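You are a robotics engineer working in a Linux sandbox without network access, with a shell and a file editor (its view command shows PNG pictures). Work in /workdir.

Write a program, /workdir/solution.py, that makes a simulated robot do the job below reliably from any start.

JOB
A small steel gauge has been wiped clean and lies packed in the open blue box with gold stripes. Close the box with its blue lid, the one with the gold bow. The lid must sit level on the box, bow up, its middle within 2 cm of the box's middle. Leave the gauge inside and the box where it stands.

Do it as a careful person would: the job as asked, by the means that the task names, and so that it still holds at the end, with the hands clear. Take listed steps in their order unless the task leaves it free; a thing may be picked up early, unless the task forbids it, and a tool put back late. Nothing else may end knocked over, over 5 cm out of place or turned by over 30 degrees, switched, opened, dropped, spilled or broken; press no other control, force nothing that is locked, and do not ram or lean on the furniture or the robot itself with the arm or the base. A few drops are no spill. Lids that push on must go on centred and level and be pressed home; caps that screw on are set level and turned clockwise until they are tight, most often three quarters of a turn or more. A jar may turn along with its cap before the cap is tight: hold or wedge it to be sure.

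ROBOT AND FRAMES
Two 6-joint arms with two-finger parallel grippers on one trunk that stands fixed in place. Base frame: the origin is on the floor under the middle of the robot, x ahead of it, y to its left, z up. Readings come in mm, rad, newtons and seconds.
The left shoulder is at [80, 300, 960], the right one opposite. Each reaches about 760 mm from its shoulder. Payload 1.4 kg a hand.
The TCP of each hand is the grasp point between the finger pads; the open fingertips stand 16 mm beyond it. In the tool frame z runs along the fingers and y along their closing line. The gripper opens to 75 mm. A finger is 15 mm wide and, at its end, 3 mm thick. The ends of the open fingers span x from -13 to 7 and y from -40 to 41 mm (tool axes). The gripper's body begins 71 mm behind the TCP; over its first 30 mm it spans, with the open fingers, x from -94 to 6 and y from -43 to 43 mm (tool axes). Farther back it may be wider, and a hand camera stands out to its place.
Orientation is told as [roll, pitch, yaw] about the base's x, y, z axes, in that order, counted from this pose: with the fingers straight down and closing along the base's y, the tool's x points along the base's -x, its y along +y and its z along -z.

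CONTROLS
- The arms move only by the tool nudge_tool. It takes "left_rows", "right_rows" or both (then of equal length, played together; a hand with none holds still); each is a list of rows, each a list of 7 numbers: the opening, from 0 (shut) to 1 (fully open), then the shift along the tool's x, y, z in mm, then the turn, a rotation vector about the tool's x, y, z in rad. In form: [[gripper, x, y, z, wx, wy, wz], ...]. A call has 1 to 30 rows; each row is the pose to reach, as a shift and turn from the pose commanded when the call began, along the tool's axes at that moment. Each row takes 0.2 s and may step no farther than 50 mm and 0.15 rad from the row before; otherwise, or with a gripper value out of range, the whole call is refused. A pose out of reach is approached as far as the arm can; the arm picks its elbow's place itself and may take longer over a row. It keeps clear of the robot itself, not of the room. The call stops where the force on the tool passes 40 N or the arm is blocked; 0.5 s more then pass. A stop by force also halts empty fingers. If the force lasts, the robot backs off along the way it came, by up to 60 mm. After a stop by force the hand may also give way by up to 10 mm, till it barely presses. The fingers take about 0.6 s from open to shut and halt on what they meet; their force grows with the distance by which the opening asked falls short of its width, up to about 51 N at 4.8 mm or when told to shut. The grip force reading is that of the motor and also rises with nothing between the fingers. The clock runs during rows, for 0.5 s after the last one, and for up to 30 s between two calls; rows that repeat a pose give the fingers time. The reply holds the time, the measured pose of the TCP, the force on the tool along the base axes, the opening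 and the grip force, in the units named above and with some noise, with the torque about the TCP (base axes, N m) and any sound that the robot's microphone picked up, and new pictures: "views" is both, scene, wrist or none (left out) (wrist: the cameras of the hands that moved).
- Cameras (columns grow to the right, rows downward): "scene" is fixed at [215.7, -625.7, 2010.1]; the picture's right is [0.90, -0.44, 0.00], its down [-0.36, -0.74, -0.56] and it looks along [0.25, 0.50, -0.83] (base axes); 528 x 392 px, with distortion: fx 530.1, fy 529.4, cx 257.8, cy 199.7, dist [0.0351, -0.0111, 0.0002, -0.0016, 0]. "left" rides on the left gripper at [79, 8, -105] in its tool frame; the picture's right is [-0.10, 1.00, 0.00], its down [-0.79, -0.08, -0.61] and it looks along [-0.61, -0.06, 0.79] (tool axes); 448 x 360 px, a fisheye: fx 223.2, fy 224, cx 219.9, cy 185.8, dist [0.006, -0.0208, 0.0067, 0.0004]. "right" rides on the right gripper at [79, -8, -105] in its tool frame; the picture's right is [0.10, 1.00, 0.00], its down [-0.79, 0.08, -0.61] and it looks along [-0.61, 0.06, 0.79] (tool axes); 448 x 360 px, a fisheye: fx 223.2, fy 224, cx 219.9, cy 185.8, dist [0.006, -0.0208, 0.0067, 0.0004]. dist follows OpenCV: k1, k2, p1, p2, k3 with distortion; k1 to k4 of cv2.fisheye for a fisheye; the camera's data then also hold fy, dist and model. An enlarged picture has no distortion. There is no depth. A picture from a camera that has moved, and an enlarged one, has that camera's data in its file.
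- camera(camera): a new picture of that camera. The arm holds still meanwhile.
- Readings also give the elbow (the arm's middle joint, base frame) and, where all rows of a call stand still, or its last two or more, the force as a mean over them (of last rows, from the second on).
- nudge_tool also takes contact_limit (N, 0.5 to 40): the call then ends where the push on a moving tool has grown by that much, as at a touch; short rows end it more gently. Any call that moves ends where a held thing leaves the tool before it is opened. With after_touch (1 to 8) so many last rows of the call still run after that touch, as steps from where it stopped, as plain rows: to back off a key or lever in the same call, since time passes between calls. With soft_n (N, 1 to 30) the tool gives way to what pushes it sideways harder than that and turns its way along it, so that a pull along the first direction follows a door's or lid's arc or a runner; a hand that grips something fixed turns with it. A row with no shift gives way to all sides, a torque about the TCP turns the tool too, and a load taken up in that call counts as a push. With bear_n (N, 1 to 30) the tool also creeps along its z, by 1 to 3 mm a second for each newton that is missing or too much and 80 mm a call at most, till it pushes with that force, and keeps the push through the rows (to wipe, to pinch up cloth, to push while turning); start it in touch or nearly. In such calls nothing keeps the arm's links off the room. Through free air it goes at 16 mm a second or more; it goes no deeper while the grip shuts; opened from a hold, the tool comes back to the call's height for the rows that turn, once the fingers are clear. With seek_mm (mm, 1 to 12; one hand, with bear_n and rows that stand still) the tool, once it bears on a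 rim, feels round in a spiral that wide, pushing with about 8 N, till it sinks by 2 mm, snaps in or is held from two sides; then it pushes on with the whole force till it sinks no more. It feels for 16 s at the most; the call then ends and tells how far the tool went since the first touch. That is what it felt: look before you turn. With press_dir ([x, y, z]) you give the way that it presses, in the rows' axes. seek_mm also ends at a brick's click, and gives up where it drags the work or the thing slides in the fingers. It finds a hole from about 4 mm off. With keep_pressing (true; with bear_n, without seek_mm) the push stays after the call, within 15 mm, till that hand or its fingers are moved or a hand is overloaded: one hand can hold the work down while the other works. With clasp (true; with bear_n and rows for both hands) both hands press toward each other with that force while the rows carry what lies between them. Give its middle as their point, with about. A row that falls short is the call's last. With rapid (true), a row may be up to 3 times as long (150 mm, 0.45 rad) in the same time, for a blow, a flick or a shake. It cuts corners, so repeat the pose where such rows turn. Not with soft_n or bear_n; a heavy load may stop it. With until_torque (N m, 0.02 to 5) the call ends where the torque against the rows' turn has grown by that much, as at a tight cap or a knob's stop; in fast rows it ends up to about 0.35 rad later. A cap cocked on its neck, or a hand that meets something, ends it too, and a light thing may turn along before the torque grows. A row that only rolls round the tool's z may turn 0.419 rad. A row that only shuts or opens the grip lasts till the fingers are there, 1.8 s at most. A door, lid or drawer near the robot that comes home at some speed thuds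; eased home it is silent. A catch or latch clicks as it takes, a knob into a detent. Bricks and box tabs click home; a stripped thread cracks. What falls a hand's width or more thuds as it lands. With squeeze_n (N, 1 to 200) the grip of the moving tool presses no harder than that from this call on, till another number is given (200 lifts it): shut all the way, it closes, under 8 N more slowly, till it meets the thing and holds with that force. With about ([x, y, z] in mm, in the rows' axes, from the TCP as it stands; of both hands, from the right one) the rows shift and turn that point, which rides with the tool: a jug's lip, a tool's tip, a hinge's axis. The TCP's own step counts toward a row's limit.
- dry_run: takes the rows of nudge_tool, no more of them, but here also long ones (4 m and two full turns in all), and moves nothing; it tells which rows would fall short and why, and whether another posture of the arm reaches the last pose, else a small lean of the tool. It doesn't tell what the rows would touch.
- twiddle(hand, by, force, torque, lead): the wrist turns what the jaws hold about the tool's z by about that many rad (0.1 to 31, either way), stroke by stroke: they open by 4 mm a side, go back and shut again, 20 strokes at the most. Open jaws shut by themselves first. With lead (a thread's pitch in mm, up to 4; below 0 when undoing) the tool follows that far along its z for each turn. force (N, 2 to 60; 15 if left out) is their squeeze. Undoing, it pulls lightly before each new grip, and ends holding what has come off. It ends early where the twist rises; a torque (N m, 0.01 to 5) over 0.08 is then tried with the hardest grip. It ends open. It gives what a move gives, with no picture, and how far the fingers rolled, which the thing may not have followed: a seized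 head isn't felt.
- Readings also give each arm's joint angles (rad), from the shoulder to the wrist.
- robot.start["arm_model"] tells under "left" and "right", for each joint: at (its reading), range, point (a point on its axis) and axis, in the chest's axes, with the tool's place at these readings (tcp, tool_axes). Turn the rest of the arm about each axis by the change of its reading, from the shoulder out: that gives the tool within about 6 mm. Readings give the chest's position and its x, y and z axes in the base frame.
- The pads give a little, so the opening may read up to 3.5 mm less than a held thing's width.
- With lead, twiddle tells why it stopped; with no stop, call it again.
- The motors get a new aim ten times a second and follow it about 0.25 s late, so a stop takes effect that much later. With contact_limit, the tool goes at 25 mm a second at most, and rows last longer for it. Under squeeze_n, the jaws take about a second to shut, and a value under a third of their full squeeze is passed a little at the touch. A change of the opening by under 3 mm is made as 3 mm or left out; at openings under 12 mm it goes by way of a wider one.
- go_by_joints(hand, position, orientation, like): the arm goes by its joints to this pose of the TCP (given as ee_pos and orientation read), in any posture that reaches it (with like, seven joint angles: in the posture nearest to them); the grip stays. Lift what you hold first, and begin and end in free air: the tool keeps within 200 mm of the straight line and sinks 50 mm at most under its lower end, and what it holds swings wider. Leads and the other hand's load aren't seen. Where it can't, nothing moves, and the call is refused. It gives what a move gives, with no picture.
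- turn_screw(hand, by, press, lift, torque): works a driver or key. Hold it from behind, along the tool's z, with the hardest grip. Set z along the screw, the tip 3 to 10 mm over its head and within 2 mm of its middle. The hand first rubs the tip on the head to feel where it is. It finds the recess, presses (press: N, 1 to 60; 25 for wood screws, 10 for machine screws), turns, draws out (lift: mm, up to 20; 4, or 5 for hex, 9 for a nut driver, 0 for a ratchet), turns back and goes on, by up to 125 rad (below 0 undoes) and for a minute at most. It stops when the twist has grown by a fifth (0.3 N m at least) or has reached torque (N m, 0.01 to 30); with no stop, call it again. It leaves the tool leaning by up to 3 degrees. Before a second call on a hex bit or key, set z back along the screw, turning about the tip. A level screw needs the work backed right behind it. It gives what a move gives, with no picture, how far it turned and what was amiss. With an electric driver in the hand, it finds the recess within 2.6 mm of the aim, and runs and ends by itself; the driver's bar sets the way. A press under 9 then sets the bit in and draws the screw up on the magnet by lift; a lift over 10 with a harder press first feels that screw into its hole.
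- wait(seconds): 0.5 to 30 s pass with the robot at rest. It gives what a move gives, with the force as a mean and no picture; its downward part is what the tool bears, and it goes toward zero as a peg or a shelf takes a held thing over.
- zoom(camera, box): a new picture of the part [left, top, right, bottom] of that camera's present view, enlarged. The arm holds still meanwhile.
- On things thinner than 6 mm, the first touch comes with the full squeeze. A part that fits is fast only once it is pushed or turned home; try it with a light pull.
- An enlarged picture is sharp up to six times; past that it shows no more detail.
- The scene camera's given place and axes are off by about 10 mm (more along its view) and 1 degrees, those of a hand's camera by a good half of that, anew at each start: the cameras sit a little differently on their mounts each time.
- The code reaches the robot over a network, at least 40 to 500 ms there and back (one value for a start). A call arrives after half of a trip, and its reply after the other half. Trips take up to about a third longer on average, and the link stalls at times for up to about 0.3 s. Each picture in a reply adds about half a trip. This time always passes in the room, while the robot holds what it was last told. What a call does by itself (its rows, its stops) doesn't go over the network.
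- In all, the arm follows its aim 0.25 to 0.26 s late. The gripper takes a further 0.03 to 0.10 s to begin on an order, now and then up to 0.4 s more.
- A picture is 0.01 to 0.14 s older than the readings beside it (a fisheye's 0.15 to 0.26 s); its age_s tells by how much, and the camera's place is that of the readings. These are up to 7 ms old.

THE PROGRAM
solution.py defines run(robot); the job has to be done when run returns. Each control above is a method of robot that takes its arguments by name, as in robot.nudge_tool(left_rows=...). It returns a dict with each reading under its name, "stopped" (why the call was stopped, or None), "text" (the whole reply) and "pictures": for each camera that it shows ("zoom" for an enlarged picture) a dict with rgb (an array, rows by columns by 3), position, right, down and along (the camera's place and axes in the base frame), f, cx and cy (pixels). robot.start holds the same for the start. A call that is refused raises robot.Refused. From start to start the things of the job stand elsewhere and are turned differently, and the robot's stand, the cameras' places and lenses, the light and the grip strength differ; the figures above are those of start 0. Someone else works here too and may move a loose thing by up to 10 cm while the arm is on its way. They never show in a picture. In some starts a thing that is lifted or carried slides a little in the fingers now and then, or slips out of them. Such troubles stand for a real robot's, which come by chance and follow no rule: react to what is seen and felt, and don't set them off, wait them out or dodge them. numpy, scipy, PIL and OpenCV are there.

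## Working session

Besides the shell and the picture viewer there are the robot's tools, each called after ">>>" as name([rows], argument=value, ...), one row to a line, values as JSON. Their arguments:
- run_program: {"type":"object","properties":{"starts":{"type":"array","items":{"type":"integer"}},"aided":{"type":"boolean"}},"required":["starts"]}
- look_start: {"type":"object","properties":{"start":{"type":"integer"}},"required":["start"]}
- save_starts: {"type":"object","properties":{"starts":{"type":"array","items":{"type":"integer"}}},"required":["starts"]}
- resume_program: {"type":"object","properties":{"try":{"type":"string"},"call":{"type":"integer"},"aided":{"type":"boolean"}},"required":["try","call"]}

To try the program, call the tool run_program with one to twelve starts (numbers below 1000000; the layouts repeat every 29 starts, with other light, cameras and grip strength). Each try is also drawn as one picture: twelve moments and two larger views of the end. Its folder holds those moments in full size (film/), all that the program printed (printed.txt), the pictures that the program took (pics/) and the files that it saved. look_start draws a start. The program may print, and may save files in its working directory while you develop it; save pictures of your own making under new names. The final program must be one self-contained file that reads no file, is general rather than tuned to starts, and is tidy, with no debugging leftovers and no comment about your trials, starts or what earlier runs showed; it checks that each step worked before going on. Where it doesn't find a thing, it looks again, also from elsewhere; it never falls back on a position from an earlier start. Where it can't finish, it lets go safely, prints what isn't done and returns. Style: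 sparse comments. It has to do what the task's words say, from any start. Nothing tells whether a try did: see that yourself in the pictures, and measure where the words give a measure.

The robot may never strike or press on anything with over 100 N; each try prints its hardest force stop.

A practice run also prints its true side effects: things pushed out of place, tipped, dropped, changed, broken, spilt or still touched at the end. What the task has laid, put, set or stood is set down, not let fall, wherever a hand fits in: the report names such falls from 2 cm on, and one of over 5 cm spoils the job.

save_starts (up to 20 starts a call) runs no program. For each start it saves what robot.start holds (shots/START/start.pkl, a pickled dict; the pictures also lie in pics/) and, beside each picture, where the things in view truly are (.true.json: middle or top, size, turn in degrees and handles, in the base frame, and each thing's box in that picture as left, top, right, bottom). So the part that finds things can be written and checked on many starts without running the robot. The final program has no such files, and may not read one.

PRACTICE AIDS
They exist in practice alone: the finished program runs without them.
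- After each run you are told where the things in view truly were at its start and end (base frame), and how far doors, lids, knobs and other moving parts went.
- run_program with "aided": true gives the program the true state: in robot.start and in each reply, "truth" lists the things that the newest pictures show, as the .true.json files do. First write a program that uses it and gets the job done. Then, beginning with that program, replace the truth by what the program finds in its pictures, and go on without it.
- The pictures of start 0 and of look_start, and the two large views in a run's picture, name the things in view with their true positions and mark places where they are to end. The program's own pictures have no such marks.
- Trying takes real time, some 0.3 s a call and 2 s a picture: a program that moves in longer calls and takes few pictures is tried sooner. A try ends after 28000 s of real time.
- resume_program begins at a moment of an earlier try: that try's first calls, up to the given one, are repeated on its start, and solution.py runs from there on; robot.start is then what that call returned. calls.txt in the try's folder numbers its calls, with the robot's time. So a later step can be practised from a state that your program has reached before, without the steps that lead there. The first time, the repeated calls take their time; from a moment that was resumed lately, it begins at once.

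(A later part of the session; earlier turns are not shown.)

View /workdir/dev/m.png

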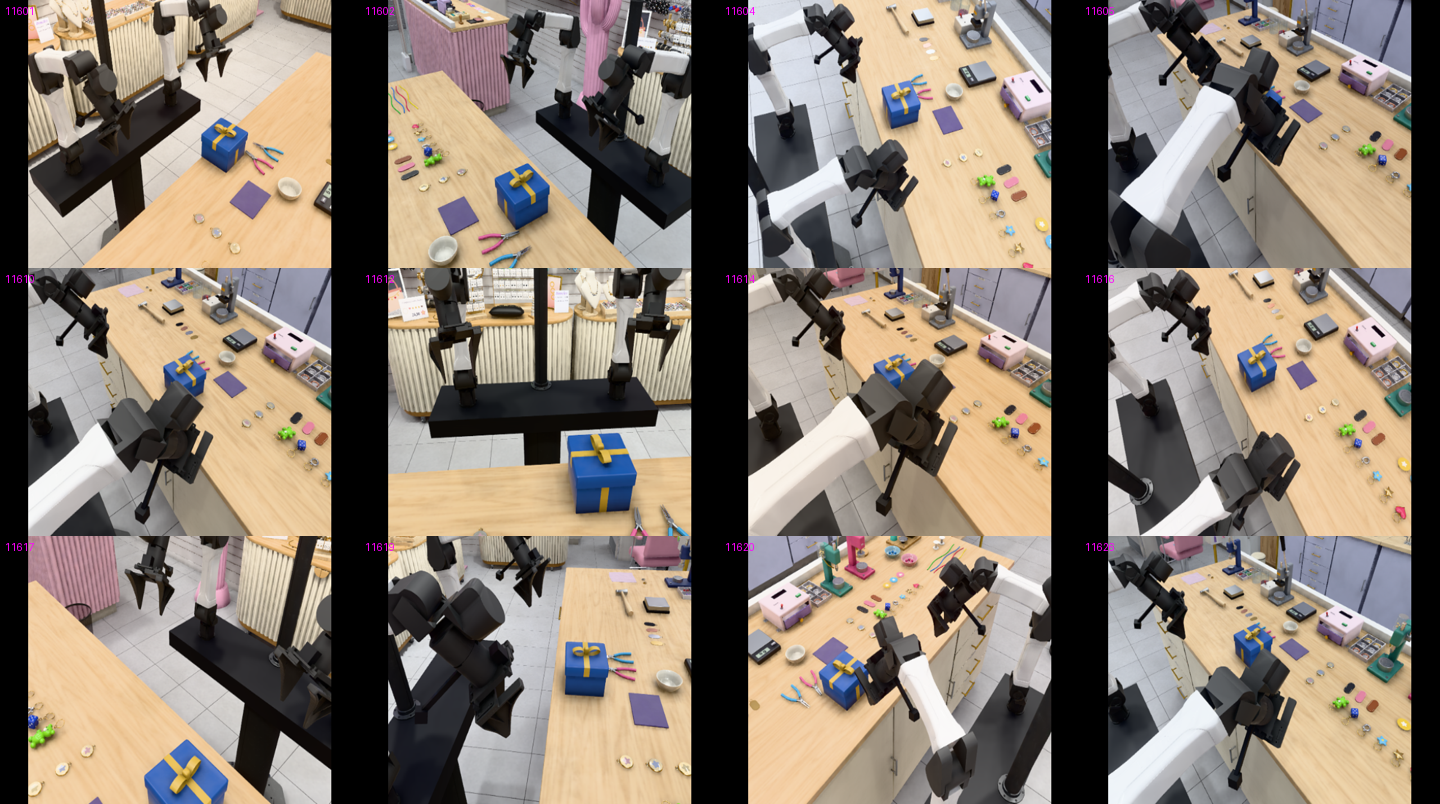

